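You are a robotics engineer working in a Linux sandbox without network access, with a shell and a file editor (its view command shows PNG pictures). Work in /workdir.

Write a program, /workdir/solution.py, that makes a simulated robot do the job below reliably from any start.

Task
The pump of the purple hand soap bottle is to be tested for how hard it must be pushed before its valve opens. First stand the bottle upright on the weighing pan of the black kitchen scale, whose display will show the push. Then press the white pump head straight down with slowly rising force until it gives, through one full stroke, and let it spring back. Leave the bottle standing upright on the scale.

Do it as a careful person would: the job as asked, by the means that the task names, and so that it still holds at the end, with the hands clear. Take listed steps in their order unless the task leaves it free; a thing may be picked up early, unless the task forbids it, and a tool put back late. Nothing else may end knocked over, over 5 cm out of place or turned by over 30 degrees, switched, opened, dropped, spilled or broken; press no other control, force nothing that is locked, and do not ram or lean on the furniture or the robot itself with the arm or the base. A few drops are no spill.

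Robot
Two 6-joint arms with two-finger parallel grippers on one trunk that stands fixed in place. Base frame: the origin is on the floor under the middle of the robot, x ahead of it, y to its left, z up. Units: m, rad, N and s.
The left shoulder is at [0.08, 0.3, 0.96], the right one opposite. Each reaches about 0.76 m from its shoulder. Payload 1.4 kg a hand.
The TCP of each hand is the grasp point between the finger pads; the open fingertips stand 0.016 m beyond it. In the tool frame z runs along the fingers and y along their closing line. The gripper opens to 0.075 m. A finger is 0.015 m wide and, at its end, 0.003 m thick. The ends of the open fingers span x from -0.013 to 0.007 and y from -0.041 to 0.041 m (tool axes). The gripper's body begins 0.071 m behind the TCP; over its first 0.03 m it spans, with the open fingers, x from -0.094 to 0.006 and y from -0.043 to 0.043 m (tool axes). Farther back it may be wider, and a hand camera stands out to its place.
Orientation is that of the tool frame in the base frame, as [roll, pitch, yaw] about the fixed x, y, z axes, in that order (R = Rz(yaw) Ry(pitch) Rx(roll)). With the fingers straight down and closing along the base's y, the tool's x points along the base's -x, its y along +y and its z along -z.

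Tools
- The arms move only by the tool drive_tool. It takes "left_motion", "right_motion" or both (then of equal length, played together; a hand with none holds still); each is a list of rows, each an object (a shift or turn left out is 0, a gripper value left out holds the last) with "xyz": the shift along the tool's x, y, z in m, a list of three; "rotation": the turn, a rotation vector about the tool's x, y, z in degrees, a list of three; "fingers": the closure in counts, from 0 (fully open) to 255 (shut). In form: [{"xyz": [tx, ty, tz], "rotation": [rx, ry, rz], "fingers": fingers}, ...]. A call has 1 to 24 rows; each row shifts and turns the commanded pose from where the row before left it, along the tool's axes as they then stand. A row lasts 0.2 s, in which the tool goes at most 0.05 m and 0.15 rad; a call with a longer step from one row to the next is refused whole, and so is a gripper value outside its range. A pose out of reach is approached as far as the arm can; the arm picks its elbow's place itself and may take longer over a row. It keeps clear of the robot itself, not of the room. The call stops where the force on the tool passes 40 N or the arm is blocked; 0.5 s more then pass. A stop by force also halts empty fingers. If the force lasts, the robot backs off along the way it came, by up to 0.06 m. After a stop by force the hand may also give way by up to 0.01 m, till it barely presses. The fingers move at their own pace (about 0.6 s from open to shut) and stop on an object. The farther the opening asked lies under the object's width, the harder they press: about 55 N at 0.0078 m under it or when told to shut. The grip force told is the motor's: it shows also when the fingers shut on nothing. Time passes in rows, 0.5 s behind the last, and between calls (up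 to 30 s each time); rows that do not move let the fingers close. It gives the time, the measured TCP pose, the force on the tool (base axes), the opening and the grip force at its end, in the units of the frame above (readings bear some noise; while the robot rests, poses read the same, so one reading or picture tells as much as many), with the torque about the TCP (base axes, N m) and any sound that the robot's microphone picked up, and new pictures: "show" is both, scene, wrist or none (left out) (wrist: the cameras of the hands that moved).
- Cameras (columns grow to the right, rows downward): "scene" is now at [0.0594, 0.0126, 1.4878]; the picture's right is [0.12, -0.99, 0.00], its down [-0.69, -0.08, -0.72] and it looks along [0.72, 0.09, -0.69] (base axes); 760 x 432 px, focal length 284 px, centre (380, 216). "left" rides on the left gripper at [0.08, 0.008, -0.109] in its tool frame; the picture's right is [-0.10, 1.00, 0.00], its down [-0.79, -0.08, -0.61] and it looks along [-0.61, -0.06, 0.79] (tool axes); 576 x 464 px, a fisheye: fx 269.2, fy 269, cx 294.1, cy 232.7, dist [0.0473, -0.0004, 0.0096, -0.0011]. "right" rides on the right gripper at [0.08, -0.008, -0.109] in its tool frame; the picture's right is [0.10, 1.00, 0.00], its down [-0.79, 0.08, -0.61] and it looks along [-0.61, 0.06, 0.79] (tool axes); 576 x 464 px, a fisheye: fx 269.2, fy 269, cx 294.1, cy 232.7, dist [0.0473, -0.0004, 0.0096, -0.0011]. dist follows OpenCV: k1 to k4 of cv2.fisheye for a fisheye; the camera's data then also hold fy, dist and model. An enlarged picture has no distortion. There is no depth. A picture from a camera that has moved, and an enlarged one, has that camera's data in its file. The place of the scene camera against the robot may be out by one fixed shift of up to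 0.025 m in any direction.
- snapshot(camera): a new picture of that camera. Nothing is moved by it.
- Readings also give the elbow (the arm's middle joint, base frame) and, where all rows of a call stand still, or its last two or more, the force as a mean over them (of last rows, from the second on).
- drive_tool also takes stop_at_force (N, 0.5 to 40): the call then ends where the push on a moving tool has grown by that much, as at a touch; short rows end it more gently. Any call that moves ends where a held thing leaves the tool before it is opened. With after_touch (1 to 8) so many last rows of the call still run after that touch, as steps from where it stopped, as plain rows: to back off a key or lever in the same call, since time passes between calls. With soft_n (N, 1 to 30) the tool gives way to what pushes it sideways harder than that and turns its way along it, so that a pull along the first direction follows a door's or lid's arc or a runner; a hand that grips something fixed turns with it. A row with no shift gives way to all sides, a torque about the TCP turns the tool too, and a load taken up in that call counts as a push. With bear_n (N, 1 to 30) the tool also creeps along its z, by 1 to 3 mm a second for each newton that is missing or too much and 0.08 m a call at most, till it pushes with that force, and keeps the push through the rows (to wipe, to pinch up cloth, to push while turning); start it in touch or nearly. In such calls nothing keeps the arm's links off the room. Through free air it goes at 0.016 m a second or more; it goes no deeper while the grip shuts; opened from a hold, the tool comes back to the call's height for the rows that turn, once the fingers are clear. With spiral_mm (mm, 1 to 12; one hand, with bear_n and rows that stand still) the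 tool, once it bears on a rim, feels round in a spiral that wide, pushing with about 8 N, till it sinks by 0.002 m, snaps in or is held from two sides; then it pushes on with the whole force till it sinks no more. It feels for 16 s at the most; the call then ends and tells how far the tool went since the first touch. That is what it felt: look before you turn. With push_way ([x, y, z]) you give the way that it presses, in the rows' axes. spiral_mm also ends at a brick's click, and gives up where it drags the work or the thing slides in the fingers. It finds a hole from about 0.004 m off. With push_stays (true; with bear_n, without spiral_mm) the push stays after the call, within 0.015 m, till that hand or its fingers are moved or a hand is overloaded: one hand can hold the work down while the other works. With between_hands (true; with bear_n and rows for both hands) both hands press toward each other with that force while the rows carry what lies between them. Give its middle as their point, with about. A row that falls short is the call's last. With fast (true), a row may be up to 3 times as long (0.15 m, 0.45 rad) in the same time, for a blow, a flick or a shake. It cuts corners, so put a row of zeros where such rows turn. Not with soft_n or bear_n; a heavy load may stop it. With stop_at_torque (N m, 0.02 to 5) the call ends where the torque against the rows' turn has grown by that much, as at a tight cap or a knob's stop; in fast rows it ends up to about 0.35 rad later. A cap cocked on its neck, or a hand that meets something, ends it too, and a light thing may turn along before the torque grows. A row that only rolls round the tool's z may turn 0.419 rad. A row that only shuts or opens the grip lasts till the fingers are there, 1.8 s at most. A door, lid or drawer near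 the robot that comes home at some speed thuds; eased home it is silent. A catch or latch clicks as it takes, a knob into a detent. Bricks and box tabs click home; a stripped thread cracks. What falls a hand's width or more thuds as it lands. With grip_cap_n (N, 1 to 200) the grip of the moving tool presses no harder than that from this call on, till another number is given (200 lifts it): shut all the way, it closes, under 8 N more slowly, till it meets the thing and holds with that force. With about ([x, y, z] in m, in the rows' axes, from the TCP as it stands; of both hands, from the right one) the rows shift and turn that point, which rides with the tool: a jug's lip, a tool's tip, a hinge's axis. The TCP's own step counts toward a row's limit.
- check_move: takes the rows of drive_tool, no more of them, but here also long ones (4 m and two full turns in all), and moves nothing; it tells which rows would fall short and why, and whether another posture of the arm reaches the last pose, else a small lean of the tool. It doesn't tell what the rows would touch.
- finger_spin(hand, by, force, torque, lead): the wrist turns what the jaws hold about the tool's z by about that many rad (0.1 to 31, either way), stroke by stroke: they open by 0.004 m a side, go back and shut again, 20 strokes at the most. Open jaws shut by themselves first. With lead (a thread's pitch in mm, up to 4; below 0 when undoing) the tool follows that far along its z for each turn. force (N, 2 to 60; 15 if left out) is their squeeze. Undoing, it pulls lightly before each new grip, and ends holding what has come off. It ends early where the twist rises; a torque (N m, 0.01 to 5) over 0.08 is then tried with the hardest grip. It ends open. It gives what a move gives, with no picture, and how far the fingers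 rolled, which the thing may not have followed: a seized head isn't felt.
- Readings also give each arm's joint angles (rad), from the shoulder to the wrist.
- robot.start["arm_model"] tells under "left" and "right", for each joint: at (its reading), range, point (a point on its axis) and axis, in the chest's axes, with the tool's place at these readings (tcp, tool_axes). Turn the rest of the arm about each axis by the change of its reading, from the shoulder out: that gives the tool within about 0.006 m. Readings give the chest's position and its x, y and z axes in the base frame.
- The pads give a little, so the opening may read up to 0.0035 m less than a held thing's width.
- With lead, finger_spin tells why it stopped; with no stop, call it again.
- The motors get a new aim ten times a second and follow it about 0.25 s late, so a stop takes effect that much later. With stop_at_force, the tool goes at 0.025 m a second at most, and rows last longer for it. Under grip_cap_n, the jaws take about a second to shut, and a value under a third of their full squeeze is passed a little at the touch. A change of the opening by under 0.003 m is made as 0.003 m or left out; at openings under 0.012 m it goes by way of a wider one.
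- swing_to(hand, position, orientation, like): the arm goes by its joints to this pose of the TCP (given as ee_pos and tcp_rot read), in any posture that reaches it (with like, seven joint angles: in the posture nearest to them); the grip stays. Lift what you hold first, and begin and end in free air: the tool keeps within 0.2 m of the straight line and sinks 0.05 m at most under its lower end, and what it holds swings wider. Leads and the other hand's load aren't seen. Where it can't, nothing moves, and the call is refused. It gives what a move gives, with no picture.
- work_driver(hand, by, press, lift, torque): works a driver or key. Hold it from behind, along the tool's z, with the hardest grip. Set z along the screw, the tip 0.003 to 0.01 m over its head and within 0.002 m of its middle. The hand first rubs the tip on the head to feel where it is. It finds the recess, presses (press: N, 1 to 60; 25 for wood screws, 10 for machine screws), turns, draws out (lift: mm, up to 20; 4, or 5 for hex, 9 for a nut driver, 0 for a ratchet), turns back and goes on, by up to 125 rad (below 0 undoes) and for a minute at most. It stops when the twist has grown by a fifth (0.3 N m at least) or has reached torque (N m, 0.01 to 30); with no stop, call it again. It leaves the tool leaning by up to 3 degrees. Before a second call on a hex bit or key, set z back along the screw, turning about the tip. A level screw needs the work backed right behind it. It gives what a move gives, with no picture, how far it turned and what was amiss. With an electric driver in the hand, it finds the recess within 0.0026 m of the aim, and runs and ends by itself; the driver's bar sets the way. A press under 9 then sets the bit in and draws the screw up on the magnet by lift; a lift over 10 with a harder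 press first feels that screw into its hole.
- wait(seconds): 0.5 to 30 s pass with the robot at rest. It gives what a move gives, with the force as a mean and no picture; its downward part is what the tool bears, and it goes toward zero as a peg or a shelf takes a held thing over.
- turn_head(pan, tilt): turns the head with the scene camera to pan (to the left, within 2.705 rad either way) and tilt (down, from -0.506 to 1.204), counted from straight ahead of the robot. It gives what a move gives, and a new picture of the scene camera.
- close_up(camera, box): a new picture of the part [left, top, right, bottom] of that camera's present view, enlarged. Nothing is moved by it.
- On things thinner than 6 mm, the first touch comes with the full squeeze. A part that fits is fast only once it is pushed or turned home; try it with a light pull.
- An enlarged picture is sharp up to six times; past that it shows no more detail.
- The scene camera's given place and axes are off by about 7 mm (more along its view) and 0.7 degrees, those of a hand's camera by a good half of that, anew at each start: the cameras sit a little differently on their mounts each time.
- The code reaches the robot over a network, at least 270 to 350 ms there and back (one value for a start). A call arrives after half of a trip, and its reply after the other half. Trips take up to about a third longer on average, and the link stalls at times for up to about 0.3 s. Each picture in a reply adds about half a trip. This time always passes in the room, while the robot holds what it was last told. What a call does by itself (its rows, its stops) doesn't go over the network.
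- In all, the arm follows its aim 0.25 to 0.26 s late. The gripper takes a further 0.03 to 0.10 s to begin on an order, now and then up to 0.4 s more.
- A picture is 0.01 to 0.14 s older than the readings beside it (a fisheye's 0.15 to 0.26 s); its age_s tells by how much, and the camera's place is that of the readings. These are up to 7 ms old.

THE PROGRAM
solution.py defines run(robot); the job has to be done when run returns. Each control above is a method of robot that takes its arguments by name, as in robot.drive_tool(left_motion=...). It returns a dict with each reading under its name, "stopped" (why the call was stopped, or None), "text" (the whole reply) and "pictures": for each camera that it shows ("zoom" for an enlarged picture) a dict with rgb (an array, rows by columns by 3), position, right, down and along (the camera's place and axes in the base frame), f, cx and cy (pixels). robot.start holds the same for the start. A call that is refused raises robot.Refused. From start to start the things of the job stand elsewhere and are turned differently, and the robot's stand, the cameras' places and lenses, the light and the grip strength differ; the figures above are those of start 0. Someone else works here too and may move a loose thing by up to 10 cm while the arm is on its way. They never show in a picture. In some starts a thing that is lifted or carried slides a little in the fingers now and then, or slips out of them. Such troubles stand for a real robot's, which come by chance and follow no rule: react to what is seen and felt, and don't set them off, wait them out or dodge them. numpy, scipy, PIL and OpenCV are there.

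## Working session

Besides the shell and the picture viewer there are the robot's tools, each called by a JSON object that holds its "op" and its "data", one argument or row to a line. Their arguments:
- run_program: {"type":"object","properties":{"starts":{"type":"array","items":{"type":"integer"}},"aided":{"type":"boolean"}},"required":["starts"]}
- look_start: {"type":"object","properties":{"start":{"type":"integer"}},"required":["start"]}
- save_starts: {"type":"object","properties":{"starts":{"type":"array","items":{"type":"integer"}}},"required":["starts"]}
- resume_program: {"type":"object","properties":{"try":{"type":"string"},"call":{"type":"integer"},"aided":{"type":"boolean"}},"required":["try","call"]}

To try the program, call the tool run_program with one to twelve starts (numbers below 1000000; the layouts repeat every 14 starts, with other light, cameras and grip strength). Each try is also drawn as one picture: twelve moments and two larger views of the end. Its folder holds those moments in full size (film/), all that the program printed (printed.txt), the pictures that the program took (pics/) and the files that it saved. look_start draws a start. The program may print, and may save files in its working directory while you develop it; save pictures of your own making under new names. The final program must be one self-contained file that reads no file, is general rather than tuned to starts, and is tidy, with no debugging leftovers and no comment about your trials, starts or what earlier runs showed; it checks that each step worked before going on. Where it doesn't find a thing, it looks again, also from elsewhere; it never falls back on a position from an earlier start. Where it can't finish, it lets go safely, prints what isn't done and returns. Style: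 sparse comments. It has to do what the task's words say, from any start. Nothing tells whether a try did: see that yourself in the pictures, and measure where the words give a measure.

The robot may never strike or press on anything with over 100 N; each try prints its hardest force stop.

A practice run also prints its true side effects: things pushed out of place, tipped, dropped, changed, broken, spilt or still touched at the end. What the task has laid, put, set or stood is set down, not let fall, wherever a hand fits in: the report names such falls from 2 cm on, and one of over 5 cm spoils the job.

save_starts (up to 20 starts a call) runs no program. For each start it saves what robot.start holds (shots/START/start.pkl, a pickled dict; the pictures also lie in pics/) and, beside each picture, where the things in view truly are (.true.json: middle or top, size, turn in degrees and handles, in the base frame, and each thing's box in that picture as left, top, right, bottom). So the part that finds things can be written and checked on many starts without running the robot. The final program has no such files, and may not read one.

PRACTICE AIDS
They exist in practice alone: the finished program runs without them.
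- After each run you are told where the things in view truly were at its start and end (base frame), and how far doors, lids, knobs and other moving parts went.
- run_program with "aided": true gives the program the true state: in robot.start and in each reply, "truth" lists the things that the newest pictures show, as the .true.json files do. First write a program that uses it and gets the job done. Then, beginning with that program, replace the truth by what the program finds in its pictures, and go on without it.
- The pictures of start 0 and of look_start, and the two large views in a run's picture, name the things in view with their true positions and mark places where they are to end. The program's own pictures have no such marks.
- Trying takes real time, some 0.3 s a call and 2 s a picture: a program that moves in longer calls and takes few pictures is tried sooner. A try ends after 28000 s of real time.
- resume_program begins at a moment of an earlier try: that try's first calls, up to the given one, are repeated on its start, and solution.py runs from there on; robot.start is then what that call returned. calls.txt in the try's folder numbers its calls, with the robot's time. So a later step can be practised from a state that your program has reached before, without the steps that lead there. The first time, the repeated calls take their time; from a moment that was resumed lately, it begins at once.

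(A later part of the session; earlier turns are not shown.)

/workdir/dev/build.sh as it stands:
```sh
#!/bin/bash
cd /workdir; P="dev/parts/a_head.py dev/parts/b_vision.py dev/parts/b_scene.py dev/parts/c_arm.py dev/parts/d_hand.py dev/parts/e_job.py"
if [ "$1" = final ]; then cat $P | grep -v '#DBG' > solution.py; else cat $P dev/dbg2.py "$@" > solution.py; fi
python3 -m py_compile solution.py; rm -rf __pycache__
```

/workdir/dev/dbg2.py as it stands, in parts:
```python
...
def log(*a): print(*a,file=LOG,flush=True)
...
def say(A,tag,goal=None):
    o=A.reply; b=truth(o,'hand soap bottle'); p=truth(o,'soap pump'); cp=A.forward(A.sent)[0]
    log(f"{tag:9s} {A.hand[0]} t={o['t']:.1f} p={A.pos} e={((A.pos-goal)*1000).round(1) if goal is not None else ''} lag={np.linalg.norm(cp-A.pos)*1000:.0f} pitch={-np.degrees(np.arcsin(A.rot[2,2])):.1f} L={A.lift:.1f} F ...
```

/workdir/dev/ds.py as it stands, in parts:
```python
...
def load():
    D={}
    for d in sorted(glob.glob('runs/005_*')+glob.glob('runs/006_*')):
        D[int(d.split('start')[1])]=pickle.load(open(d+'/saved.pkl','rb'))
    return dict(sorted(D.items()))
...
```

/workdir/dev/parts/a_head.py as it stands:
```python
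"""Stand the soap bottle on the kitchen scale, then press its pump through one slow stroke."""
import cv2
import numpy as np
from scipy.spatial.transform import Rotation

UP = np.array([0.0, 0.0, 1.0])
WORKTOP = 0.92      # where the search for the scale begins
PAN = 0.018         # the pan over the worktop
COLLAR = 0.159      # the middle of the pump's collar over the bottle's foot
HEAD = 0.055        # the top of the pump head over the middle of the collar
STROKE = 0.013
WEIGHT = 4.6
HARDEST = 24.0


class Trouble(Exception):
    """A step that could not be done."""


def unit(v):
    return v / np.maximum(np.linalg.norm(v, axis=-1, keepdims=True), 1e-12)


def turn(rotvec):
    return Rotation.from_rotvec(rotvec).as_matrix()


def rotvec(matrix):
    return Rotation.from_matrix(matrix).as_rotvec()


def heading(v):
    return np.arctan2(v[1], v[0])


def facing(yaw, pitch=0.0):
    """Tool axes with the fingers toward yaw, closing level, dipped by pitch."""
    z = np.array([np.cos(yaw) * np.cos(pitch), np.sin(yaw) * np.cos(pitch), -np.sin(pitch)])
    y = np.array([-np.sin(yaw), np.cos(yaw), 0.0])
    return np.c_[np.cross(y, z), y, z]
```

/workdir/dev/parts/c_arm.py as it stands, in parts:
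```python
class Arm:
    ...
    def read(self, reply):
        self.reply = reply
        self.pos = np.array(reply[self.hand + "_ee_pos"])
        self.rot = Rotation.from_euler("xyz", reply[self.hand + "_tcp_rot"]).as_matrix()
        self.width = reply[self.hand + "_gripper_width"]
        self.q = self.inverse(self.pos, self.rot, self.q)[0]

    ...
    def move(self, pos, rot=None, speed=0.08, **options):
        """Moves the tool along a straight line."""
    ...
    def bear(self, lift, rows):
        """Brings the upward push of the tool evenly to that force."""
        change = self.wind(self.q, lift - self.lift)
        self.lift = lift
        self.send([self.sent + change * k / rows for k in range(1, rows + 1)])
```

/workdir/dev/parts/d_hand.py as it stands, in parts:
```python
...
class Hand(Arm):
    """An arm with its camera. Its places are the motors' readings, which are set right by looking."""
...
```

{"op": "run_program", "data": {
  "starts": [14,16,18,19,20,21],
  "aided": true
}}

```text
start 14: the program ran to its end; ended at 155 s after 93 calls; force stops 0; side effects: none; picture: runs/019_start14/film.png
truly, at the start (base frame, m): hand soap bottle middle [0.6, -0.145, 0.997], turned -90.0 degrees; kitchen scale pan top [0.618, 0.075, 0.932], turned -90.0 degrees; soap pump middle [0.603, -0.153, 1.121], slid to -0.0 (shut 0.0, open 0.013); disposal switch middle [0.318, -0.32, 0.78], turned to -6.0 degrees (shut -6.0, open 6.0); kitchen scale tare button middle [0.514, 0.02, 0.933], slid to -0.0 (shut 0.0, open 0.002); kitchen scale middle [0.6, 0.075, 0.923], turned -90.0 degrees; spray button middle [0.664, -0.533, 1.156], slid to -0.0 (shut 0.0, open 0.003)
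truly, at the end (base frame, m): hand soap bottle middle [0.616, 0.075, 1.015], turned -73.0 degrees; kitchen scale pan top [0.618, 0.075, 0.932], turned -90.0 degrees; soap pump middle [0.621, 0.069, 1.139], slid to -0.0 (shut 0.0, open 0.013); disposal switch middle [0.318, -0.32, 0.78], turned to -6.0 degrees (shut -6.0, open 6.0); spray button middle [0.664, -0.533, 1.156], slid to -0.0 (shut 0.0, open 0.003); spray head middle [0.683, -0.544, 1.15], slid to -0.0 (shut 0.0, open 0.07)
truly, parts that move: soap pump slides from 0 (shut) to 13 (open) mm: -0 at the start, -0 to 12.1 on the way, -0 at the end; disposal switch turns from -6 (shut) to 6 (open) degrees: -6 at the start, -6 to -6 on the way, -6 at the end; kitchen scale tare button slides from 0 (shut) to 2 (open) mm: -0 at the start, -0 to -0 on the way, -0 at the end; spray button slides from 0 (shut) to 3 (open) mm: -0 at the start, -0 to -0 on the way, -0 at the end; spray head slides from 0 (shut) to 70 (open) mm: -0 at the start, -0 to -0 on the way, -0 at the end
Done

start 16: the program ran to its end; ended at 155 s after 92 calls; force stops 0; side effects: none; picture: runs/019_start16/film.png
truly, at the start (base frame, m): hand soap bottle middle [0.43, -0.13, 0.997], turned -90.0 degrees; kitchen scale pan top [0.448, 0.09, 0.932], turned -90.0 degrees; soap pump middle [0.433, -0.138, 1.121], slid to -0.0 (shut 0.0, open 0.013); kitchen scale middle [0.43, 0.09, 0.923], turned -90.0 degrees; disposal switch middle [0.318, -0.42, 0.78], turned to -6.0 degrees (shut -6.0, open 6.0); kitchen scale tare button middle [0.344, 0.035, 0.933], slid to -0.0 (shut 0.0, open 0.002); soap pump collar middle [0.43, -0.13, 1.009], turned -90.0 degrees
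truly, at the end (base frame, m): hand soap bottle middle [0.449, 0.093, 1.015], turned -69.0 degrees; kitchen scale pan top [0.448, 0.09, 0.932], turned -90.0 degrees; soap pump middle [0.454, 0.087, 1.139], slid to -0.0 (shut 0.0, open 0.013); soap pump collar middle [0.449, 0.093, 1.027], turned -69.0 degrees; disposal switch middle [0.318, -0.42, 0.78], turned to -6.0 degrees (shut -6.0, open 6.0); kitchen scale middle [0.43, 0.09, 0.923], turned -90.0 degrees; spray button middle [0.664, -0.633, 1.156], slid to -0.0 (shut 0.0, open 0.003); kitchen scale tare button middle [0.344, 0.035, 0.933], slid to -0.0 (shut 0.0, open 0.002); spray head middle [0.683, -0.644, 1.15], slid to -0.0 (shut 0.0, open 0.07)
truly, parts that move: soap pump slides from 0 (shut) to 13 (open) mm: -0 at the start, -0 to 13 on the way, -0 at the end; disposal switch turns from -6 (shut) to 6 (open) degrees: -6 at the start, -6 to -6 on the way, -6 at the end; kitchen scale tare button slides from 0 (shut) to 2 (open) mm: -0 at the start, -0 to -0 on the way, -0 at the end; spray button slides from 0 (shut) to 3 (open) mm: -0 at the start, -0 to -0 on the way, -0 at the end; spray head slides from 0 (shut) to 70 (open) mm: -0 at the start, -0 to -0 on the way, -0 at the end
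Done

start 18: the program ran to its end; ended at 151 s after 59 calls; force stops 0; side effects: none; picture: runs/019_start18/film.png
truly, at the start (base frame, m): hand soap bottle middle [0.6, 0.019, 0.997], turned -90.0 degrees; kitchen scale pan top [0.618, 0.239, 0.932], turned -90.0 degrees; soap pump middle [0.603, 0.011, 1.121], slid to -0.0 (shut 0.0, open 0.013); kitchen scale tare button middle [0.514, 0.184, 0.933], slid to -0.0 (shut 0.0, open 0.002); disposal switch middle [0.318, -0.42, 0.78], turned to -6.0 degrees (shut -6.0, open 6.0); kitchen scale middle [0.6, 0.239, 0.923], turned -90.0 degrees; soap pump collar middle [0.6, 0.019, 1.009], turned -90.0 degrees
truly, at the end (base frame, m): hand soap bottle middle [0.6, 0.019, 0.997], turned -90.0 degrees; kitchen scale pan top [0.618, 0.239, 0.932], turned -90.0 degrees; soap pump middle [0.603, 0.011, 1.121], slid to -0.0 (shut 0.0, open 0.013); kitchen scale tare button middle [0.514, 0.184, 0.933], slid to -0.0 (shut 0.0, open 0.002); disposal switch middle [0.318, -0.42, 0.78], turned to -6.0 degrees (shut -6.0, open 6.0); kitchen scale middle [0.6, 0.239, 0.923], turned -90.0 degrees; spray button middle [0.664, -0.633, 1.156], slid to -0.0 (shut 0.0, open 0.003); spray head middle [0.683, -0.644, 1.15], slid to -0.0 (shut 0.0, open 0.07)
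truly, parts that move: soap pump slides from 0 (shut) to 13 (open) mm: -0 at the start, -0 to -0 on the way, -0 at the end; kitchen scale tare button slides from 0 (shut) to 2 (open) mm: -0 at the start, -0 to -0 on the way, -0 at the end; disposal switch turns from -6 (shut) to 6 (open) degrees: -6 at the start, -6 to -6 on the way, -6 at the end; spray button slides from 0 (shut) to 3 (open) mm: -0 at the start, -0 to -0 on the way, -0 at the end; spray head slides from 0 (shut) to 70 (open) mm: -0 at the start, -0 to -0 on the way, -0 at the end
Trying again: the scale is no longer seen
Trying again: the scale is no longer seen
Trying again: the scale is no longer seen
Trying again: the scale is no longer seen
Trying again: the scale is no longer seen
Trying again: the scale is no longer seen
Trying again: the scale is no longer seen
Trying again: the scale is no longer seen
Trying again: the scale is no longer seen
Not done

start 19: the program ran to its end; ended at 156 s after 87 calls; force stops 0; side effects: none; picture: runs/019_start19/film.png
truly, at the start (base frame, m): hand soap bottle middle [0.542, -0.13, 0.997], turned -90.0 degrees; kitchen scale pan top [0.56, 0.09, 0.932], turned -90.0 degrees; soap pump middle [0.545, -0.138, 1.121], slid to -0.0 (shut 0.0, open 0.013); disposal switch middle [0.368, -0.42, 0.78], turned to -6.0 degrees (shut -6.0, open 6.0); kitchen scale tare button middle [0.456, 0.035, 0.933], slid to -0.0 (shut 0.0, open 0.002); kitchen scale middle [0.542, 0.09, 0.923], turned -90.0 degrees; left base unit door middle [0.384, 0.281, 0.521], turned to 0.0 degrees (shut 0.0, open 108.0); soap pump collar middle [0.542, -0.13, 1.009], turned -90.0 degrees
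truly, at the end (base frame, m): hand soap bottle middle [0.564, 0.095, 1.015], turned -70.0 degrees; kitchen scale pan top [0.56, 0.09, 0.932], turned -90.0 degrees; soap pump middle [0.569, 0.089, 1.139], slid to -0.0 (shut 0.0, open 0.013); disposal switch middle [0.368, -0.42, 0.78], turned to -6.0 degrees (shut -6.0, open 6.0); soap pump collar middle [0.564, 0.095, 1.027], turned -70.0 degrees
truly, parts that move: soap pump slides from 0 (shut) to 13 (open) mm: -0 at the start, -0 to 13 on the way, -0 at the end; disposal switch turns from -6 (shut) to 6 (open) degrees: -6 at the start, -6 to -6 on the way, -6 at the end; kitchen scale tare button slides from 0 (shut) to 2 (open) mm: -0 at the start, -0 to -0 on the way, -0 at the end; left base unit door turns from 0 (shut) to 108 (open) degrees: 0 at the start, 0 to 0 on the way, 0 at the end
Done

start 20: the program ran to its end; ended at 139 s after 85 calls; force stops 0; side effects: none; picture: runs/019_start20/film.png
truly, at the start (base frame, m): hand soap bottle middle [0.6, 0.097, 0.997], turned -90.0 degrees; kitchen scale pan top [0.618, 0.317, 0.932], turned -90.0 degrees; soap pump middle [0.603, 0.089, 1.121], slid to -0.0 (shut 0.0, open 0.013); kitchen scale tare button middle [0.514, 0.262, 0.933], slid to -0.0 (shut 0.0, open 0.002); disposal switch middle [0.318, -0.37, 0.78], turned to -6.0 degrees (shut -6.0, open 6.0); kitchen scale middle [0.6, 0.317, 0.923], turned -90.0 degrees; soap pump collar middle [0.6, 0.097, 1.009], turned -90.0 degrees
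truly, at the end (base frame, m): hand soap bottle middle [0.621, 0.313, 1.015], turned -70.0 degrees; kitchen scale pan top [0.618, 0.317, 0.932], turned -90.0 degrees; soap pump middle [0.626, 0.307, 1.139], slid to -0.0 (shut 0.0, open 0.013); kitchen scale tare button middle [0.514, 0.262, 0.933], slid to -0.0 (shut 0.0, open 0.002); soap pump collar middle [0.621, 0.313, 1.027], turned -70.0 degrees; disposal switch middle [0.318, -0.37, 0.78], turned to -6.0 degrees (shut -6.0, open 6.0); kitchen scale middle [0.6, 0.317, 0.923], turned -90.0 degrees; spray button middle [0.664, -0.583, 1.156], slid to -0.0 (shut 0.0, open 0.003); spray head middle [0.683, -0.594, 1.15], slid to -0.0 (shut 0.0, open 0.07)
truly, parts that move: soap pump slides from 0 (shut) to 13 (open) mm: -0 at the start, -0 to 13 on the way, -0 at the end; kitchen scale tare button slides from 0 (shut) to 2 (open) mm: -0 at the start, -0 to -0 on the way, -0 at the end; disposal switch turns from -6 (shut) to 6 (open) degrees: -6 at the start, -6 to -6 on the way, -6 at the end; spray button slides from 0 (shut) to 3 (open) mm: -0 at the start, -0 to -0 on the way, -0 at the end; spray head slides from 0 (shut) to 70 (open) mm: -0 at the start, -0 to -0 on the way, -0 at the end
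Done

start 21: the program ran to its end; ended at 437 s after 253 calls; force stops 0; side effects: none; picture: runs/019_start21/film.png
truly, at the start (base frame, m): hand soap bottle middle [0.699, -0.13, 0.997], turned -90.0 degrees; kitchen scale pan top [0.717, 0.09, 0.932], turned -90.0 degrees; soap pump middle [0.702, -0.138, 1.121], slid to -0.0 (shut 0.0, open 0.013); disposal switch middle [0.368, -0.42, 0.78], turned to -6.0 degrees (shut -6.0, open 6.0); left base unit door middle [0.384, 0.281, 0.521], turned to 0.0 degrees (shut 0.0, open 108.0)
truly, at the end (base frame, m): hand soap bottle middle [0.722, 0.085, 1.015], turned -65.0 degrees; kitchen scale pan top [0.717, 0.09, 0.932], turned -90.0 degrees; soap pump middle [0.728, 0.079, 1.139], slid to -0.0 (shut 0.0, open 0.013); disposal switch middle [0.368, -0.42, 0.78], turned to -6.0 degrees (shut -6.0, open 6.0)
truly, parts that move: soap pump slides from 0 (shut) to 13 (open) mm: -0 at the start, -0 to -0 on the way, -0 at the end; disposal switch turns from -6 (shut) to 6 (open) degrees: -6 at the start, -6 to -6 on the way, -6 at the end; left base unit door turns from 0 (shut) to 108 (open) degrees: 0 at the start, 0 to 0 on the way, 0 at the end; kitchen scale tare button slides from 0 (shut) to 2 (open) mm: -0 at the start, -0 to -0 on the way, -0 at the end
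Trying again: the right hand does not see the pump
Trying again: the right arm was stopped: stopped in row 6 (right hand): the held thing left the tool; the commanded pose is now the measured one
Trying again: the right arm was stopped: stopped in row 6 (right hand): the held thing left the tool; the commanded pose is now the measured one
Trying again: the left hand does not see the pump
Trying again: the left arm was stopped: stopped in row 5 (left hand): the held thing left the tool; the commanded pose is now the measured one
Trying again: the left arm was stopped: stopped in row 6 (left hand): the held thing left the tool; the commanded pose is now the measured one
Trying again: the left arm was stopped: stopped in row 6 (left hand): the held thing left the tool; the commanded pose is now the measured one
Not done
```

```bash
cd /workdir; cut -c1-180 runs/019_start21/log.txt | head -90; head -12 runs/019_start18/log.txt | cut -c1-150
```

```text
scale [0.7168 0.1076 0.9387] 0.1 0.82
bottle [ 0.7021 -0.1165  0.9207] [ -15. -224.  -18.] 4 0.72
fingers right [ 0.0033 -0.0037  0.0034] 0.77
near      r t=22.9 p=[ 0.5113 -0.1716  1.081 ] e= lag=3 pitch=-0.1 L=0.0 Fz=-1.6 w=0.0751 | ([0.699, -0.13, 0.997], -90.0, 0) -0.0 
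track [-0.3  0.5  0. ] 0.84
bottle [ 0.702  -0.1164  0.9207] [ -14. -224.  -18.] 3 0.67
   see [([9.0, -12.6, -13.4], 0.59)] [-0.5 -3.2]
in0.1     r t=27.3 p=[ 0.6136 -0.1555  1.063 ] e= lag=3 pitch=-1.1 L=0.0 Fz=-0.3 w=0.0751 | ([0.699, -0.13, 0.997], -90.0, 0) -0.0 
   see [([-0.9, -0.0, 4.9], 0.82), ([-1.2, 0.0, 1.5], 0.36)] [ 1.4 -0.1]
in0.05    r t=31.2 p=[ 0.6612 -0.1432  1.0712] e= lag=6 pitch=-0.0 L=0.0 Fz=-1.3 w=0.0751 | ([0.699, -0.13, 0.997], -90.0, 0) -0.0 
   see [([-1.1, 1.6, 1.1], 0.86), ([-1.1, 1.6, 1.1], 0.86)] [-0.  0.]
in0.025   r t=33.6 p=[ 0.6837 -0.1343  1.0695] e= lag=6 pitch=0.2 L=0.0 Fz=-1.3 w=0.0751 | ([0.699, -0.13, 0.997], -90.0, 0) -0.0 
   see [([-0.3, 3.7, 0.7], 0.84), ([6.0, 2.8, 3.5], 0.34)] [0.  0.1]
in0.0     r t=35.9 p=[ 0.7079 -0.1242  1.0716] e= lag=6 pitch=0.1 L=0.0 Fz=-2.0 w=0.0751 | ([0.699, -0.13, 0.997], -90.0, 0) -0.0 
   see [([-1.2, 0.7, 0.6], 0.83), ([-1.3, 0.6, 0.3], 0.66)] [0. 0.]
grip      r t=40.4 p=[ 0.7068 -0.1243  1.0693] e=[-0.5 -0.3 -2.6] lag=5 pitch=0.0 L=0.0 Fz=0.3 w=0.0331 | ([0.699, -0.13, 0.997], -90.0, 0) -0.0 
   see [([4.9, 2.0, 6.4], 0.46), ([4.3, 1.9, 5.7], 0.49)] [0.9 0.4]
   see [([4.9, 2.0, 6.4], 0.46), ([4.3, 1.9, 5.7], 0.49), ([4.4, 1.9, 5.9], 0.4), ([2.1, 1.3, 3.3], 0.46)] [0.9 0.4]
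open      r t=43.8 p=[ 0.7065 -0.1238  1.0679] e= lag=6 pitch=0.4 L=0.0 Fz=-1.0 w=0.0748 | ([0.699, -0.13, 0.997], -90.0, 0) -0.0 
TROUBLE the right hand does not see the pump
scale [0.7151 0.1075 0.9398] 0.3 0.85
bottle [ 0.7005 -0.1157  0.9218] [ -15. -223.  -18.] 3 0.68
near      r t=58.0 p=[ 0.5163 -0.1794  1.0596] e= lag=5 pitch=0.7 L=0.0 Fz=0.6 w=0.0748 | ([0.699, -0.13, 0.997], -90.0, 0) -0.0 
track [ 0.   0.3 -0. ] 0.85
bottle [ 0.7007 -0.1158  0.9218] [ -14. -224.  -18.] 5 0.65
   see [([2.7, 0.6, 5.0], 0.67)] [0.2 0.2]
in0.1     r t=66.0 p=[ 0.616  -0.1553  1.0686] e= lag=7 pitch=0.3 L=0.0 Fz=-0.9 w=0.0748 | ([0.699, -0.13, 0.997], -90.0, 0) -0.0 
   see [([-2.7, -0.7, 1.5], 0.81), ([-4.1, -1.1, 0.3], 0.51)] [-0.1 -0.1]
in0.05    r t=71.1 p=[ 0.661  -0.1418  1.0688] e= lag=2 pitch=0.4 L=0.0 Fz=0.5 w=0.0748 | ([0.699, -0.13, 0.997], -90.0, 0) -0.0 
   see [([-1.0, 3.5, 0.3], 0.85), ([5.3, 2.6, 2.8], 0.34)] [-0.  -0.1]
in0.025   r t=74.6 p=[ 0.684  -0.1313  1.0719] e= lag=6 pitch=-0.0 L=0.0 Fz=0.2 w=0.0748 | ([0.699, -0.13, 0.997], -90.0, 0) -0.0 
   see [([-0.4, 1.4, 1.0], 0.83), ([-0.4, 1.4, 1.0], 0.84)] [-0.1 -0.1]
in0.0     r t=76.9 p=[ 0.7074 -0.1249  1.0722] e= lag=6 pitch=-0.2 L=0.0 Fz=-1.0 w=0.0748 | ([0.699, -0.13, 0.997], -90.0, 0) -0.0 
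   see [([-0.7, 0.1, 0.9], 0.82), ([-1.0, -0.0, 0.4], 0.66)] [0.1 0.1]
grip      r t=81.2 p=[ 0.7077 -0.1249  1.0725] e=[ 0.4 -0.5  0. ] lag=6 pitch=0.3 L=0.0 Fz=-0.3 w=0.0331 | ([0.699, -0.13, 0.997], -90.0, 0) -0.0 
   see [([-0.6, -0.6, -1.2], 0.59), ([-0.1, -0.5, -0.7], 0.56)] [ 0.2 -0.1]
bias [ 0.0065 -0.0086 -0.0083] [3.2 1.  0. ]
open      r t=88.2 p=[ 0.7081 -0.1231  1.108 ] e= lag=0 pitch=0.6 L=0.0 Fz=-0.4 w=0.0748 | ([0.696, -0.116, 0.997], -46.0, 1) -0.0 
TROUBLE the right arm was stopped: stopped in row 6 (right hand): the held thing left the tool; the commanded pose is now the measured one
scale [0.7148 0.1075 0.94  ] 0.2 0.84
bottle [ 0.6965 -0.1027  0.922 ] [ -18. -210.  -18.] 38 0.5
near      r t=102.4 p=[ 0.5115 -0.168   1.0679] e= lag=8 pitch=0.7 L=0.0 Fz=-0.2 w=0.0748 | ([0.695, -0.117, 0.997], -46.0, 0) -0.0 
track [ 0.1  0.2 -0. ] 0.86
bottle [ 0.6966 -0.1026  0.922 ] [ -18. -210.  -18.] 38 0.51
   see [([5.7, -4.2, -5.0], 0.58)] [-0.8  0.2]
in0.1     r t=109.6 p=[ 0.6121 -0.1416  1.0639] e= lag=18 pitch=-0.4 L=0.0 Fz=0.1 w=0.0748 | ([0.695, -0.117, 0.997], -46.0, 0) -0.0 
   see [([-3.2, -0.8, 3.8], 0.78), ([-4.0, -1.1, -1.2], 0.38)] [ 1.1 -0.1]
in0.05    r t=112.3 p=[ 0.6571 -0.1308  1.07  ] e= lag=4 pitch=0.0 L=0.0 Fz=-1.1 w=0.0748 | ([0.695, -0.117, 0.997], -46.0, 0) -0.0 
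   see [([-0.9, 0.9, -0.3], 0.81), ([-0.8, 1.0, -0.2], 0.82)] [-0.1 -0.1]
in0.025   r t=114.7 p=[ 0.6811 -0.1206  1.07  ] e= lag=2 pitch=0.0 L=0.0 Fz=-1.6 w=0.0748 | ([0.695, -0.117, 0.997], -46.0, 0) -0.0 
   see [([-1.0, 3.7, 0.9], 0.8), ([0.4, 1.4, -0.5], 0.4)] [0.  0.1]
in0.0     r t=117.1 p=[ 0.7035 -0.1105  1.0718] e= lag=2 pitch=0.1 L=0.0 Fz=-0.6 w=0.0748 | ([0.695, -0.117, 0.997], -46.0, 0) -0.0 
   see [([-0.0, 0.9, 1.4], 0.77), ([0.0, 0.9, 1.4], 0.77)] [ 0.3 -0.1]
grip      r t=121.4 p=[ 0.7041 -0.1111  1.0726] e=[ 0.5 -0.3 -0. ] lag=2 pitch=0.7 L=0.0 Fz=0.1 w=0.0331 | ([0.695, -0.116, 0.997], -46.0, 0) -0.0 
   see [([-0.1, 0.3, -0.5], 0.57), ([-0.1, 0.3, -0.4], 0.56)] [0.2 0.1]
bias [ 0.0069 -0.0083 -0.0084] [3.2 1.5 0.1]
open      r t=128.2 p=[ 0.7009 -0.1106  1.1725] e= lag=1 pitch=-9.2 L=0.0 Fz=0.6 w=0.0748 | ([0.745, -0.116, 0.997], 26.0, 0) -0.0 
TROUBLE the right arm was stopped: stopped in row 6 (right hand): the held thing left the tool; the commanded pose is now the measured one
scale [0.7148 0.1075 0.94  ] 0.3 0.85
bottle [ 0.7474 -0.1006  0.922 ] [  33. -208.  -18.] 124 0.38
near      r t=142.6 p=[ 0.5629 -0.1614  1.0702] e= lag=9 pitch=0.9 L=0.0 Fz=0.8 w=0.0748 | ([0.745, -0.116, 0.997], 26.0, 0) -0.0 
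track [ 0.1  0.4 -0. ] 0.86
bottle [ 0.7482 -0.1     0.922 ] [  33. -208.  -18.] 122 0.39
   see [([1.7, -6.3, -3.0], 0.58)] [0.2 0.3]
in0.1     r t=148.1 p=[ 0.6599 -0.1414  1.0708] e= lag=2 pitch=0.7 L=0.0 Fz=2.0 w=0.0748 | ([0.745, -0.116, 0.997], 26.0, 0) -0.0 
   see [([-3.3, 2.0, -0.1], 0.73), ([-4.6, -0.3, -2.6], 0.17)] [-0.3 -0.2]
in0.05    r t=152.0 p=[ 0.7053 -0.1262  1.0708] e= lag=4 pitch=0.5 L=0.0 Fz=-2.1 w=0.0748 | ([0.745, -0.116, 0.997], 26.0, 0) -0.0 
   see [([1.3, -1.4, 1.8], 0.8), ([1.3, -1.4, 1.8], 0.8)] [-0.5 -0.1]
in0.025   r t=154.2 p=[ 0.7299 -0.1205  1.0698] e= lag=4 pitch=0.2 L=0.0 Fz=-2.5 w=0.0748 | ([0.745, -0.116, 0.997], 26.0, 0) -0.0 
   see [([0.1, 2.1, 1.2], 0.76), ([0.1, 2.1, 1.1], 0.78)] [-0.1 -0.1]
in0.0     r t=157.7 p=[ 0.7547 -0.1122  1.0708] e= lag=4 pitch=0.0 L=0.0 Fz=-1.2 w=0.0748 | ([0.745, -0.116, 0.997], 26.0, 0) -0.0 
   see [([-0.4, 0.8, 0.9], 0.77), ([-0.5, 0.8, 0.7], 0.81)] [1.4 0.9]
grip      r t=161.7 p=[ 0.7537 -0.1123  1.0712] e=[ 0.1 -0.6 -1.7] lag=5 pitch=2.0 L=0.0 Fz=2.1 w=0.0328 | ([0.745, -0.116, 0.997], 26.0, 0) -0.0 
   see [([-1.2, -0.5, -1.0], 0.68), ([-1.2, -0.4, -1.1], 0.69)] [0.4 0.2]
bias [ 0.0055 -0.0117 -0.0081] [2.4 2.2 0.1]
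carry     r t=170.2 p=[ 0.7555 -0.1119  1.1018] e=[ 1.9 -0.2 -7.1] lag=84 pitch=2.4 L=4.6 Fz=-7.8 w=0.0328 | ([0.746, -0.116, 1.025], 25.0, 1) -0.0 
   see [([0.1, -0.0, 1.1], 0.63), ([-0.3, -0.2, 0.5], 0.67)] [0.7 0.2]
carry     r t=175.3 p=[ 0.6352 -0.0623  1.1078] e=[ 1.6 -0.6 -1.1] lag=76 pitch=1.1 L=4.6 Fz=-5.0 w=0.0328 | ([0.627, -0.066, 1.031], 33.0, 0) -0.0 
   see [([0.5, 0.1, -0.5], 0.66), ([0.5, 0.1, -0.5], 0.68)] [ 0.1 -0.1]
track [ 0.1 -0.6 -0. ] 0.87
lower     r t=178.0 p=[ 0.6349 -0.0611  1.1056] e= lag=54 pitch=0.4 L=4.6 Fz=-3.6 w=0.0328 | ([0.628, -0.065, 1.03], 33.0, 1) -0.0 
lower     r t=179.4 p=[ 0.6358 -0.064   1.1002] e= lag=57 pitch=0.9 L=4.6 Fz=-3.3 w=0.0328 | ([0.627, -0.065, 1.024], 33.0, 1) -0.0 
lower     r t=180.9 p=[ 0.6338 -0.0614  1.0948] e= lag=57 pitch=1.1 L=4.6 Fz=-2.0 w=0.0328 | ([0.626, -0.065, 1.019], 33.0, 1) -0.0 
lower     r t=182.3 p=[ 0.6354 -0.0637  1.0884] e= lag=58 pitch=1.0 L=4.6 Fz=-2.0 w=0.0328 | ([0.626, -0.065, 1.012], 33.0, 1) -0.0 
lower     r t=183.7 p=[ 0.6339 -0.0609  1.0832] e= lag=57 pitch=0.8 L=4.6 Fz=-1.9 w=0.0328 | ([0.626, -0.065, 1.007], 33.0, 1) -0.0 
lower     r t=185.1 p=[ 0.6355 -0.064   1.0774] e= lag=57 pitch=0.8 L=4.6 Fz=-1.6 w=0.0328 | ([0.626, -0.065, 1.002], 33.0, 1) -0.0 
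lower     r t=186.5 p=[ 0.6339 -0.0616  1.0732] e= lag=56 pitch=0.6 L=4.6 Fz=-1.7 w=0.0328 | ([0.626, -0.066, 0.998], 33.0, 1) -0.0 
lower     r t=187.9 p=[ 0.6352 -0.0637  1.0735] e= lag=51 pitch=0.3 L=4.6 Fz=-2.7 w=0.0328 | ([0.627, -0.065, 0.998], 33.0, 1) -0.0 
probe     r t=189.3 p=[ 0.6355 -0.0634  1.0733] e= lag=38 pitch=0.1 L=3.6 Fz=-0.2 w=0.0328 | ([0.628, -0.065, 0.998], 33.0, 2) -0.0 
open      r t=192.8 p=[ 0.6354 -0.0629  1.0689] e= lag=6 pitch=0.6 L=0.0 Fz=1.6 w=0.0745 | ([0.629, -0.064, 0.997], 36.0, 0) -0.0 
scale [0.6141 0.2256 0.9486] -0.3 0.85
bottle [0.595  0.0055 0.9306] [ -19. -220.  -18.] 0 0.61
fingers left [ 0.0081 -0.0033 -0.0053] 0.66
near      l t=18.8 p=[0.4186 0.1015 1.0884] e= lag=6 pitch=0.1 L=0.0 Fz=-1.8 w=0.0749 | ([0.6, 0.019, 0.997], -90.0, 0) -0.0 
track [  76.3 -171.9    0. ] 0.24
open      l t=20.5 p=[0.4186 0.1014 1.0886] e= lag=5 pitch=0.1 L=0.0 Fz=-1.0 w=0.0749 | ([0.6, 0.019, 0.997], -90.0, 0) -0.0 
TROUBLE the scale is no longer seen
scale [0.6141 0.2256 0.9485] -0.3 0.86
bottle [0.595  0.0055 0.9305] [ -19. -220.  -18.] -2 0.59
near      l t=34.1 p=[0.421  0.1024 1.0884] e= lag=4 pitch=0.1 L=0.0 Fz=-1.3 w=0.0749 | ([0.6, 0.019, 0.997], -90.0, 0) -0.0 
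track [  77.7 -173.9    0. ] 0.24
open      l t=35.8 p=[0.4212 0.1023 1.0881] e= lag=4 pitch=0.1 L=0.0 Fz=-0.7 w=0.0749 | ([0.6, 0.019, 0.997], -90.0, 0) -0.0 
```

View /workdir/runs/019_start18/film.png

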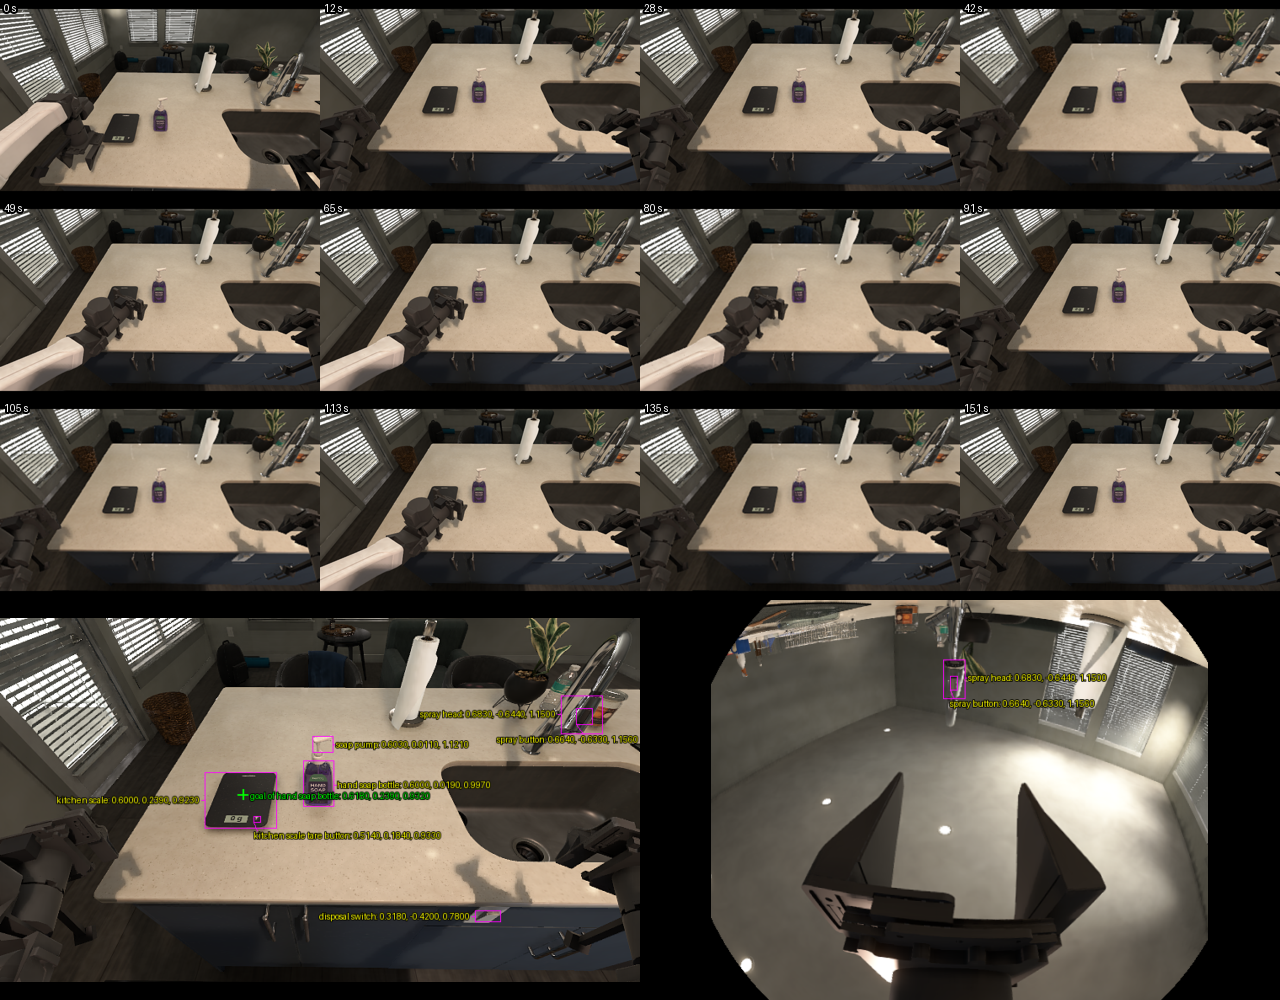

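```bash
cd /workdir; cut -c1-170 runs/019_start21/log.txt | tail -n +91 | grep -v -e '^in0.1' -e '^in0.05' -e '^in0.025' -e '^track' -e '^lower' | awk '/see/{l=$0; if(p~/^(grip|carry|in0.0 )/||pp)print l; next}{print; p=$0}' 
```

```text
scale [0.7145 0.1075 0.9402] 0.3 0.86
bottle [ 0.6281 -0.0476  0.9222] [ -86. -155.  -18.] 133 0.49
fingers left [ 0.0032  0.0018 -0.0009] 0.65
near      l t=207.7 p=[0.4565 0.0567 1.0766] e= lag=7 pitch=0.5 L=0.0 Fz=-0.2 w=0.0751 | ([0.629, -0.064, 0.997], 36.0, 0) -0.0 
bottle [ 0.6282 -0.0477  0.9222] [ -87. -156.  -18.] 133 0.48
in0.0     l t=219.3 p=[ 0.6385 -0.0695  1.0783] e= lag=3 pitch=-0.1 L=0.0 Fz=-2.0 w=0.0751 | ([0.629, -0.064, 0.997], 36.0, 0) -0.0 
   see [([-0.1, 0.7, 0.3], 0.71), ([-0.2, 0.8, 0.3], 0.7)] [-0.5  0. ]
grip      l t=224.9 p=[ 0.6376 -0.0695  1.0764] e=[ 0.1 -0.3 -0.7] lag=14 pitch=-0.6 L=0.0 Fz=0.7 w=0.0331 | ([0.629, -0.064, 0.997], 36.0, 0) -0.0 
   see [([-1.5, 0.5, -0.3], 0.56), ([-1.7, 0.5, -0.6], 0.5)] [ 0.1 -0.2]
bias [ 0.0094 -0.0215 -0.0041] [ 1.4 -1.5 -0. ]
carry     l t=232.0 p=[ 0.6392 -0.0703  1.1146] e=[ 1.7 -1.1  1.5] lag=74 pitch=-0.8 L=4.6 Fz=-5.9 w=0.0186 | ([0.615, -0.059, 1.014], 28.0, 9) -0.0 
   see [([-1.0, -0.4, -15.5], 0.47), ([-1.1, -0.3, -0.6], 0.29)] [ 1.9 -1.2]
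   see [([-1.0, -0.4, -15.5], 0.47), ([-1.1, -0.3, -0.6], 0.29), ([-3.5, 0.8, -18.0], 0.45), ([-3.6, 2.4, -4.7], 0.27)] [ 1.9 -1.2]
open      l t=238.0 p=[ 0.6364 -0.0698  1.0984] e= lag=24 pitch=2.6 L=0.0 Fz=-1.3 w=0.0751 | ([0.616, -0.047, 1.003], 30.0, 14) -0.0 
scale [0.7146 0.1074 0.9401] 0.3 0.83
bottle [ 0.5932 -0.0304  0.9221] [-121. -138.  -18.] 127 0.43
near      l t=253.1 p=[0.4359 0.0573 1.0752] e= lag=8 pitch=-0.3 L=0.0 Fz=-0.2 w=0.0751 | ([0.595, -0.048, 0.997], 29.0, 0) -0.0 
bottle [ 0.5933 -0.0305  0.9221] [-121. -138.  -18.] 127 0.42
in0.0     l t=267.2 p=[ 0.6043 -0.0525  1.0764] e= lag=4 pitch=-0.2 L=0.0 Fz=-1.8 w=0.0751 | ([0.595, -0.048, 0.997], 29.0, 0) -0.0 
   see [([-1.1, -1.1, 1.0], 0.69), ([-1.1, -1.0, 0.9], 0.7)] [-0.1 -0. ]
grip      l t=272.8 p=[ 0.6035 -0.054   1.0778] e=[ 0.5 -0.2  1. ] lag=3 pitch=-0.4 L=0.0 Fz=0.9 w=0.0331 | ([0.595, -0.048, 0.997], 29.0, 0) -0.0 
   see [([-1.2, 0.7, -0.9], 0.54), ([-1.2, 0.8, -0.9], 0.54)] [ 0.1 -0.7]
bias [ 0.0097 -0.0234 -0.0043] [ 1.4 -1.2 -0. ]
open      l t=279.2 p=[ 0.6039 -0.0568  1.1013] e= lag=1 pitch=0.7 L=0.0 Fz=-1.5 w=0.0751 | ([0.578, -0.054, 0.997], 16.0, 1) -0.0 
TROUBLE the left arm was stopped: stopped in row 5 (left hand): the held thing left the tool; the commanded pose is now the measured one
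scale [0.7146 0.1074 0.9401] 0.3 0.85
bottle [ 0.5778 -0.0473  0.9221] [-137. -155.  -18.] 90 0.39
near      l t=294.6 p=[0.425  0.0449 1.0735] e= lag=6 pitch=0.6 L=0.0 Fz=1.0 w=0.0751 | ([0.578, -0.055, 0.997], 16.0, 0) -0.0 
bottle [ 0.5795 -0.0394  0.9221] [-135. -147.  -18.] 103 0.39
in0.0     l t=312.2 p=[ 0.586  -0.0616  1.0758] e= lag=7 pitch=0.0 L=0.0 Fz=1.2 w=0.0751 | ([0.578, -0.055, 0.997], 16.0, 0) -0.0 
   see [([-1.2, -0.4, 0.5], 0.74), ([-1.2, -0.5, 0.7], 0.73)] [-0.2 -0.1]
grip      l t=317.8 p=[ 0.5856 -0.0604  1.0777] e=[0.3 0.5 1.2] lag=17 pitch=-0.3 L=0.0 Fz=0.2 w=0.0331 | ([0.578, -0.055, 0.997], 17.0, 0) -0.0 
   see [([-0.6, 1.1, -0.2], 0.56), ([-0.8, 1.2, -0.4], 0.56)] [-0.1 -0.2]
bias [ 0.0058 -0.0214 -0.0046] [ 1.4 -1.2 -0. ]
open      l t=324.3 p=[ 0.5859 -0.0612  1.1088] e= lag=0 pitch=0.2 L=0.0 Fz=-0.1 w=0.0751 | ([0.6, -0.041, 0.997], -12.0, 0) -0.0 
TROUBLE the left arm was stopped: stopped in row 6 (left hand): the held thing left the tool; the commanded pose is now the measured one
scale [0.7149 0.1075 0.9399] 0.3 0.84
bottle [ 0.6021 -0.023   0.9219] [-113. -130.  -18.] 85 0.28
near      l t=339.4 p=[0.4378 0.0582 1.0798] e= lag=1 pitch=-0.6 L=0.0 Fz=-1.9 w=0.0751 | ([0.6, -0.041, 0.997], -12.0, 0) -0.0 
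bottle [ 0.6019 -0.0208  0.9219] [-113. -128.  -18.] 87 0.44
in0.0     l t=355.7 p=[ 0.6078 -0.0454  1.0762] e= lag=7 pitch=-0.5 L=0.0 Fz=-0.1 w=0.0751 | ([0.6, -0.041, 0.997], -12.0, 0) -0.0 
   see [([-0.5, -1.1, 1.2], 0.7), ([-0.5, -1.2, 1.2], 0.71)] [0.4 0.1]
grip      l t=360.0 p=[ 0.6086 -0.0474  1.0773] e=[ 0.7 -0.1  0.6] lag=7 pitch=0.1 L=0.0 Fz=-0.1 w=0.0328 | ([0.6, -0.041, 0.997], -12.0, 0) -0.0 
   see [([-1.0, 0.7, -1.4], 0.62), ([-0.9, 0.6, -1.3], 0.61)] [ 0.  -0.2]
bias [ 0.006  -0.0265 -0.0042] [ 1.4 -0.7 -0. ]
open      l t=366.1 p=[ 0.6053 -0.0441  1.1796] e= lag=1 pitch=-9.2 L=0.0 Fz=-0.4 w=0.0751 | ([0.654, -0.053, 0.997], -79.0, 0) -0.0 
TROUBLE the left arm was stopped: stopped in row 6 (left hand): the held thing left the tool; the commanded pose is now the measured one
scale [0.7144 0.1074 0.9403] 0.2 0.86
bottle [ 0.6539 -0.0381  0.9223] [ -60. -146.  -18.] 14 0.59
near      l t=381.5 p=[0.4915 0.0406 1.0861] e= lag=11 pitch=-0.3 L=0.0 Fz=0.8 w=0.0751 | ([0.654, -0.053, 0.997], -79.0, 0) -0.0 
bottle [ 0.6543 -0.0381  0.9223] [ -60. -146.  -18.] 13 0.58
in0.0     l t=403.3 p=[ 0.6627 -0.0595  1.0789] e= lag=28 pitch=-1.2 L=0.0 Fz=1.4 w=0.0751 | ([0.654, -0.053, 0.997], -79.0, 0) -0.0 
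   see [([-0.7, -1.1, 0.5], 0.74), ([-0.8, -1.0, 0.4], 0.75)] [0.1 0.1]
grip      l t=407.5 p=[ 0.6619 -0.059   1.0753] e=[ 0.3  0.8 -2.5] lag=9 pitch=-0.7 L=0.0 Fz=0.4 w=0.0331 | ([0.654, -0.053, 0.997], -79.0, 0) -0.0 
   see [([-1.5, 1.0, -1.0], 0.64), ([-1.4, 0.9, -0.8], 0.6)] [ 0.  -0.5]
bias [ 0.0074 -0.0217 -0.0035] [ 1.  -1.8 -0.1]
carry     l t=415.0 p=[ 0.664  -0.06    1.1117] e=[ 2.4 -0.2 -2.1] lag=61 pitch=-0.8 L=4.6 Fz=-1.0 w=0.0331 | ([0.655, -0.055, 1.031], -80.0, 0) -0.0 
   see [([0.2, 0.2, 0.5], 0.65), ([0.1, 0.3, 0.3], 0.66)] [-0.2 -0.5]
carry     l t=419.3 p=[0.7248 0.0879 1.1128] e=[ 2.9  1.6 -1. ] lag=50 pitch=-1.7 L=4.6 Fz=-6.9 w=0.0331 | ([0.716, 0.088, 1.034], -67.0, 1) -0.0 
   see [([0.4, -0.6, 0.3], 0.61), ([0.4, -0.6, 0.3], 0.63)] [-0.5 -0. ]
probe     l t=426.5 p=[0.7252 0.0874 1.0932] e= lag=15 pitch=-3.4 L=3.6 Fz=1.4 w=0.0331 | ([0.719, 0.088, 1.016], -67.0, 3) -0.0 
open      l t=429.7 p=[0.7231 0.0877 1.0773] e= lag=23 pitch=-1.0 L=0.0 Fz=1.4 w=0.0748 | ([0.722, 0.085, 1.015], -65.0, 0) -0.0 
```

View /workdir/runs/019_start21/film.png

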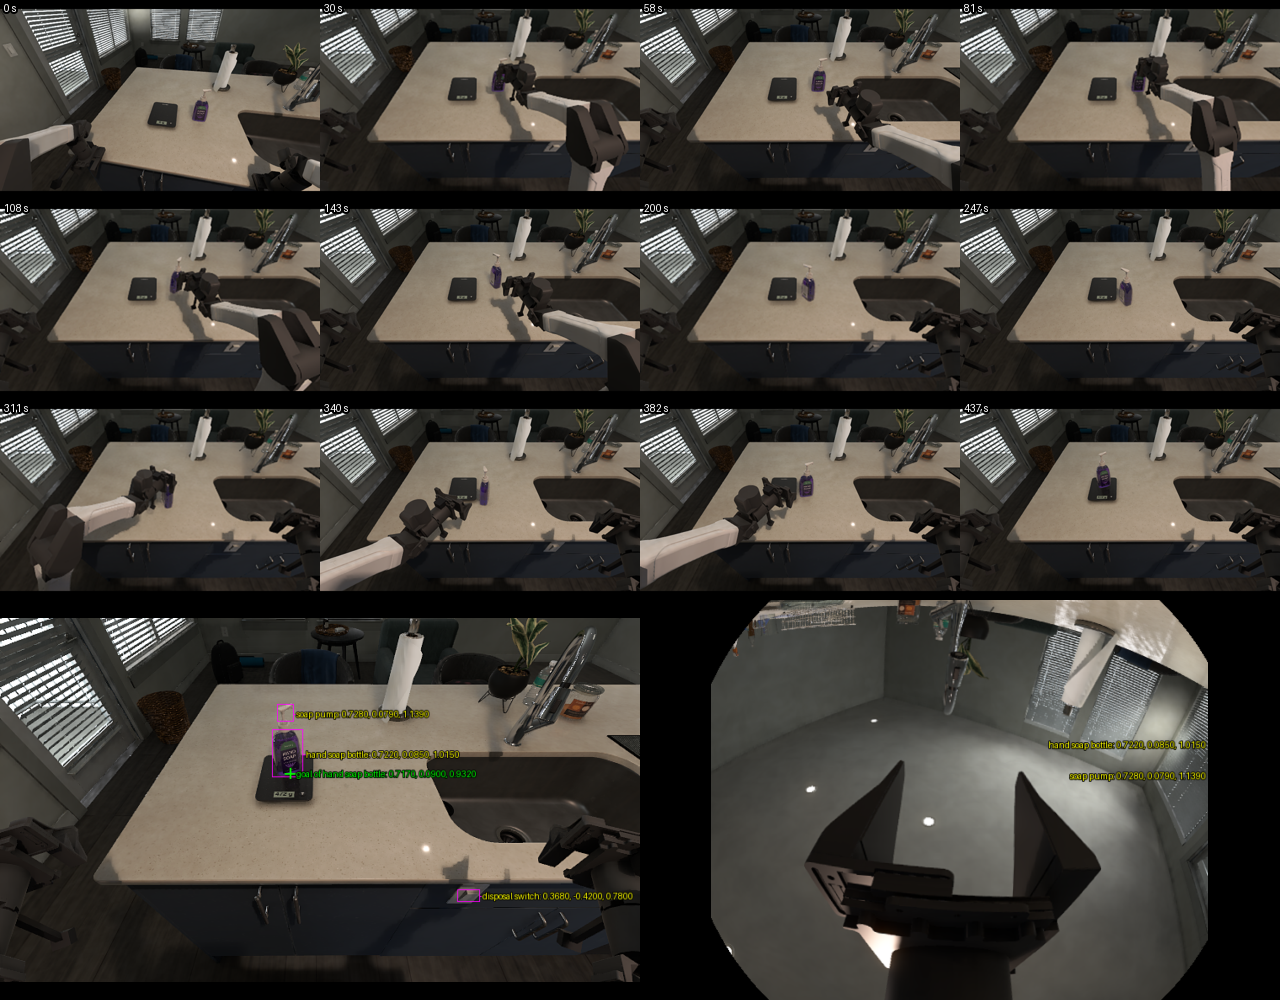

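```bash
cd /workdir; sed -n 36,52p runs/019_start21/calls.txt; grep -c . runs/019_start21/calls.txt; python3 - <<'E'
import pickle
d=pickle.load(open('/workdir/runs/006_start7/saved.pkl','rb')); print(d['start']['arm_model']['right']['at'])
E
```

```text
36 69.8 s drive_tool
37 71.1 s drive_tool
38 71.4 s close_up
39 73.4 s drive_tool
40 74.6 s drive_tool
41 74.9 s close_up
42 76.9 s drive_tool
43 77.3 s close_up
44 79.0 s drive_tool
45 81.2 s drive_tool
46 81.6 s close_up
47 84.0 s drive_tool
48 86.8 s drive_tool
49 88.2 s drive_tool
50 90.9 s drive_tool
51 95.1 s drive_tool
52 96.5 s turn_head
253
[-0.27, 0.12776, 0.0, 2.07851, 0.93445, 1.58022, -0.2789]
```

```bash
cd /workdir; cat > dev/e8.py <<'E'
import pickle
def revive(robot,start,hand,dq):
    robot.start=pickle.load(open(f'/workdir/runs/006_start{start}/saved.pkl','rb'))['start']
    A=Hand(robot,hand); A.q=np.array(A.home); A.read(robot.wait(seconds=0.5))
    for _ in range(3): A.read(A.reply)
    A.sent=A.q+np.array(dq)/1000
    return A
def run(robot):
    A=revive(robot,7,'right',[0,0,0,0,0,0]); say(A,'go'); log(A.reply['right_gripper_force'])
    A.bear(4.6,5); say(A,'bear'); rot=A.rot
    try:
        for k in range(10):
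            A.move(A.pos+0.006*UP,rot,speed=0.04,show='wrist'); say(A,'up'); log(A.reply['right_gripper_force'])
    except Trouble as e:
        log(A.reply['text']); say(A,'slip')
    for k in range(3):
        A.read(robot.wait(seconds=0.5)); say(A,'wait'); log(A.reply['right_gripper_force'])
    robot.snapshot(camera='right'); robot.snapshot(camera='scene')
E
dev/build.sh dev/e8.py
```

```text
(no output)
```

{"op": "resume_program", "data": {
  "try": "019_start21",
  "call": 46,
  "aided": true
}}

```text
start 21: the program ran to its end; ended at 94 s after 9 calls; force stops 0; side effects: soap collar is still touched; soap pump is still touched; picture: runs/020_start21/film.png
truly, at the start (base frame, m): hand soap bottle middle [0.699, -0.13, 0.997], turned -90.0 degrees; kitchen scale pan top [0.717, 0.09, 0.932], turned -90.0 degrees; soap pump middle [0.702, -0.138, 1.121], slid to -0.0 (shut 0.0, open 0.013); disposal switch middle [0.368, -0.42, 0.78], turned to -6.0 degrees (shut -6.0, open 6.0); left base unit door middle [0.384, 0.281, 0.521], turned to 0.0 degrees (shut 0.0, open 108.0)
truly, at the end (base frame, m): hand soap bottle middle [0.692, -0.126, 0.999], turned -73.0 degrees; kitchen scale pan top [0.717, 0.09, 0.932], turned -90.0 degrees; soap pump middle [0.714, -0.132, 1.121], slid to -0.0 (shut 0.0, open 0.013); soap pump collar middle [0.694, -0.126, 1.012], turned -73.0 degrees; kitchen scale tare button middle [0.613, 0.035, 0.933], slid to -0.0 (shut 0.0, open 0.002); kitchen scale middle [0.699, 0.09, 0.923], turned -90.0 degrees; paper towel middle [1.088, -0.306, 1.071], its own corners [[1.15, -0.309, 0.939], [1.015, -0.287, 0.933], [1.105, -0.391, 1.163], [1.148, -0.308, 1.214]], 20% lying open
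truly, parts that move: soap pump slides from 0 (shut) to 13 (open) mm: -0 at the start, -0 to -0 on the way, -0 at the end; disposal switch turns from -6 (shut) to 6 (open) degrees: -6 at the start, -6 to -6 on the way, -6 at the end; left base unit door turns from 0 (shut) to 108 (open) degrees: 0 at the start, 0 to 0 on the way, 0 at the end; kitchen scale tare button slides from 0 (shut) to 2 (open) mm: -0 at the start, -0 to -0 on the way, -0 at the end
```

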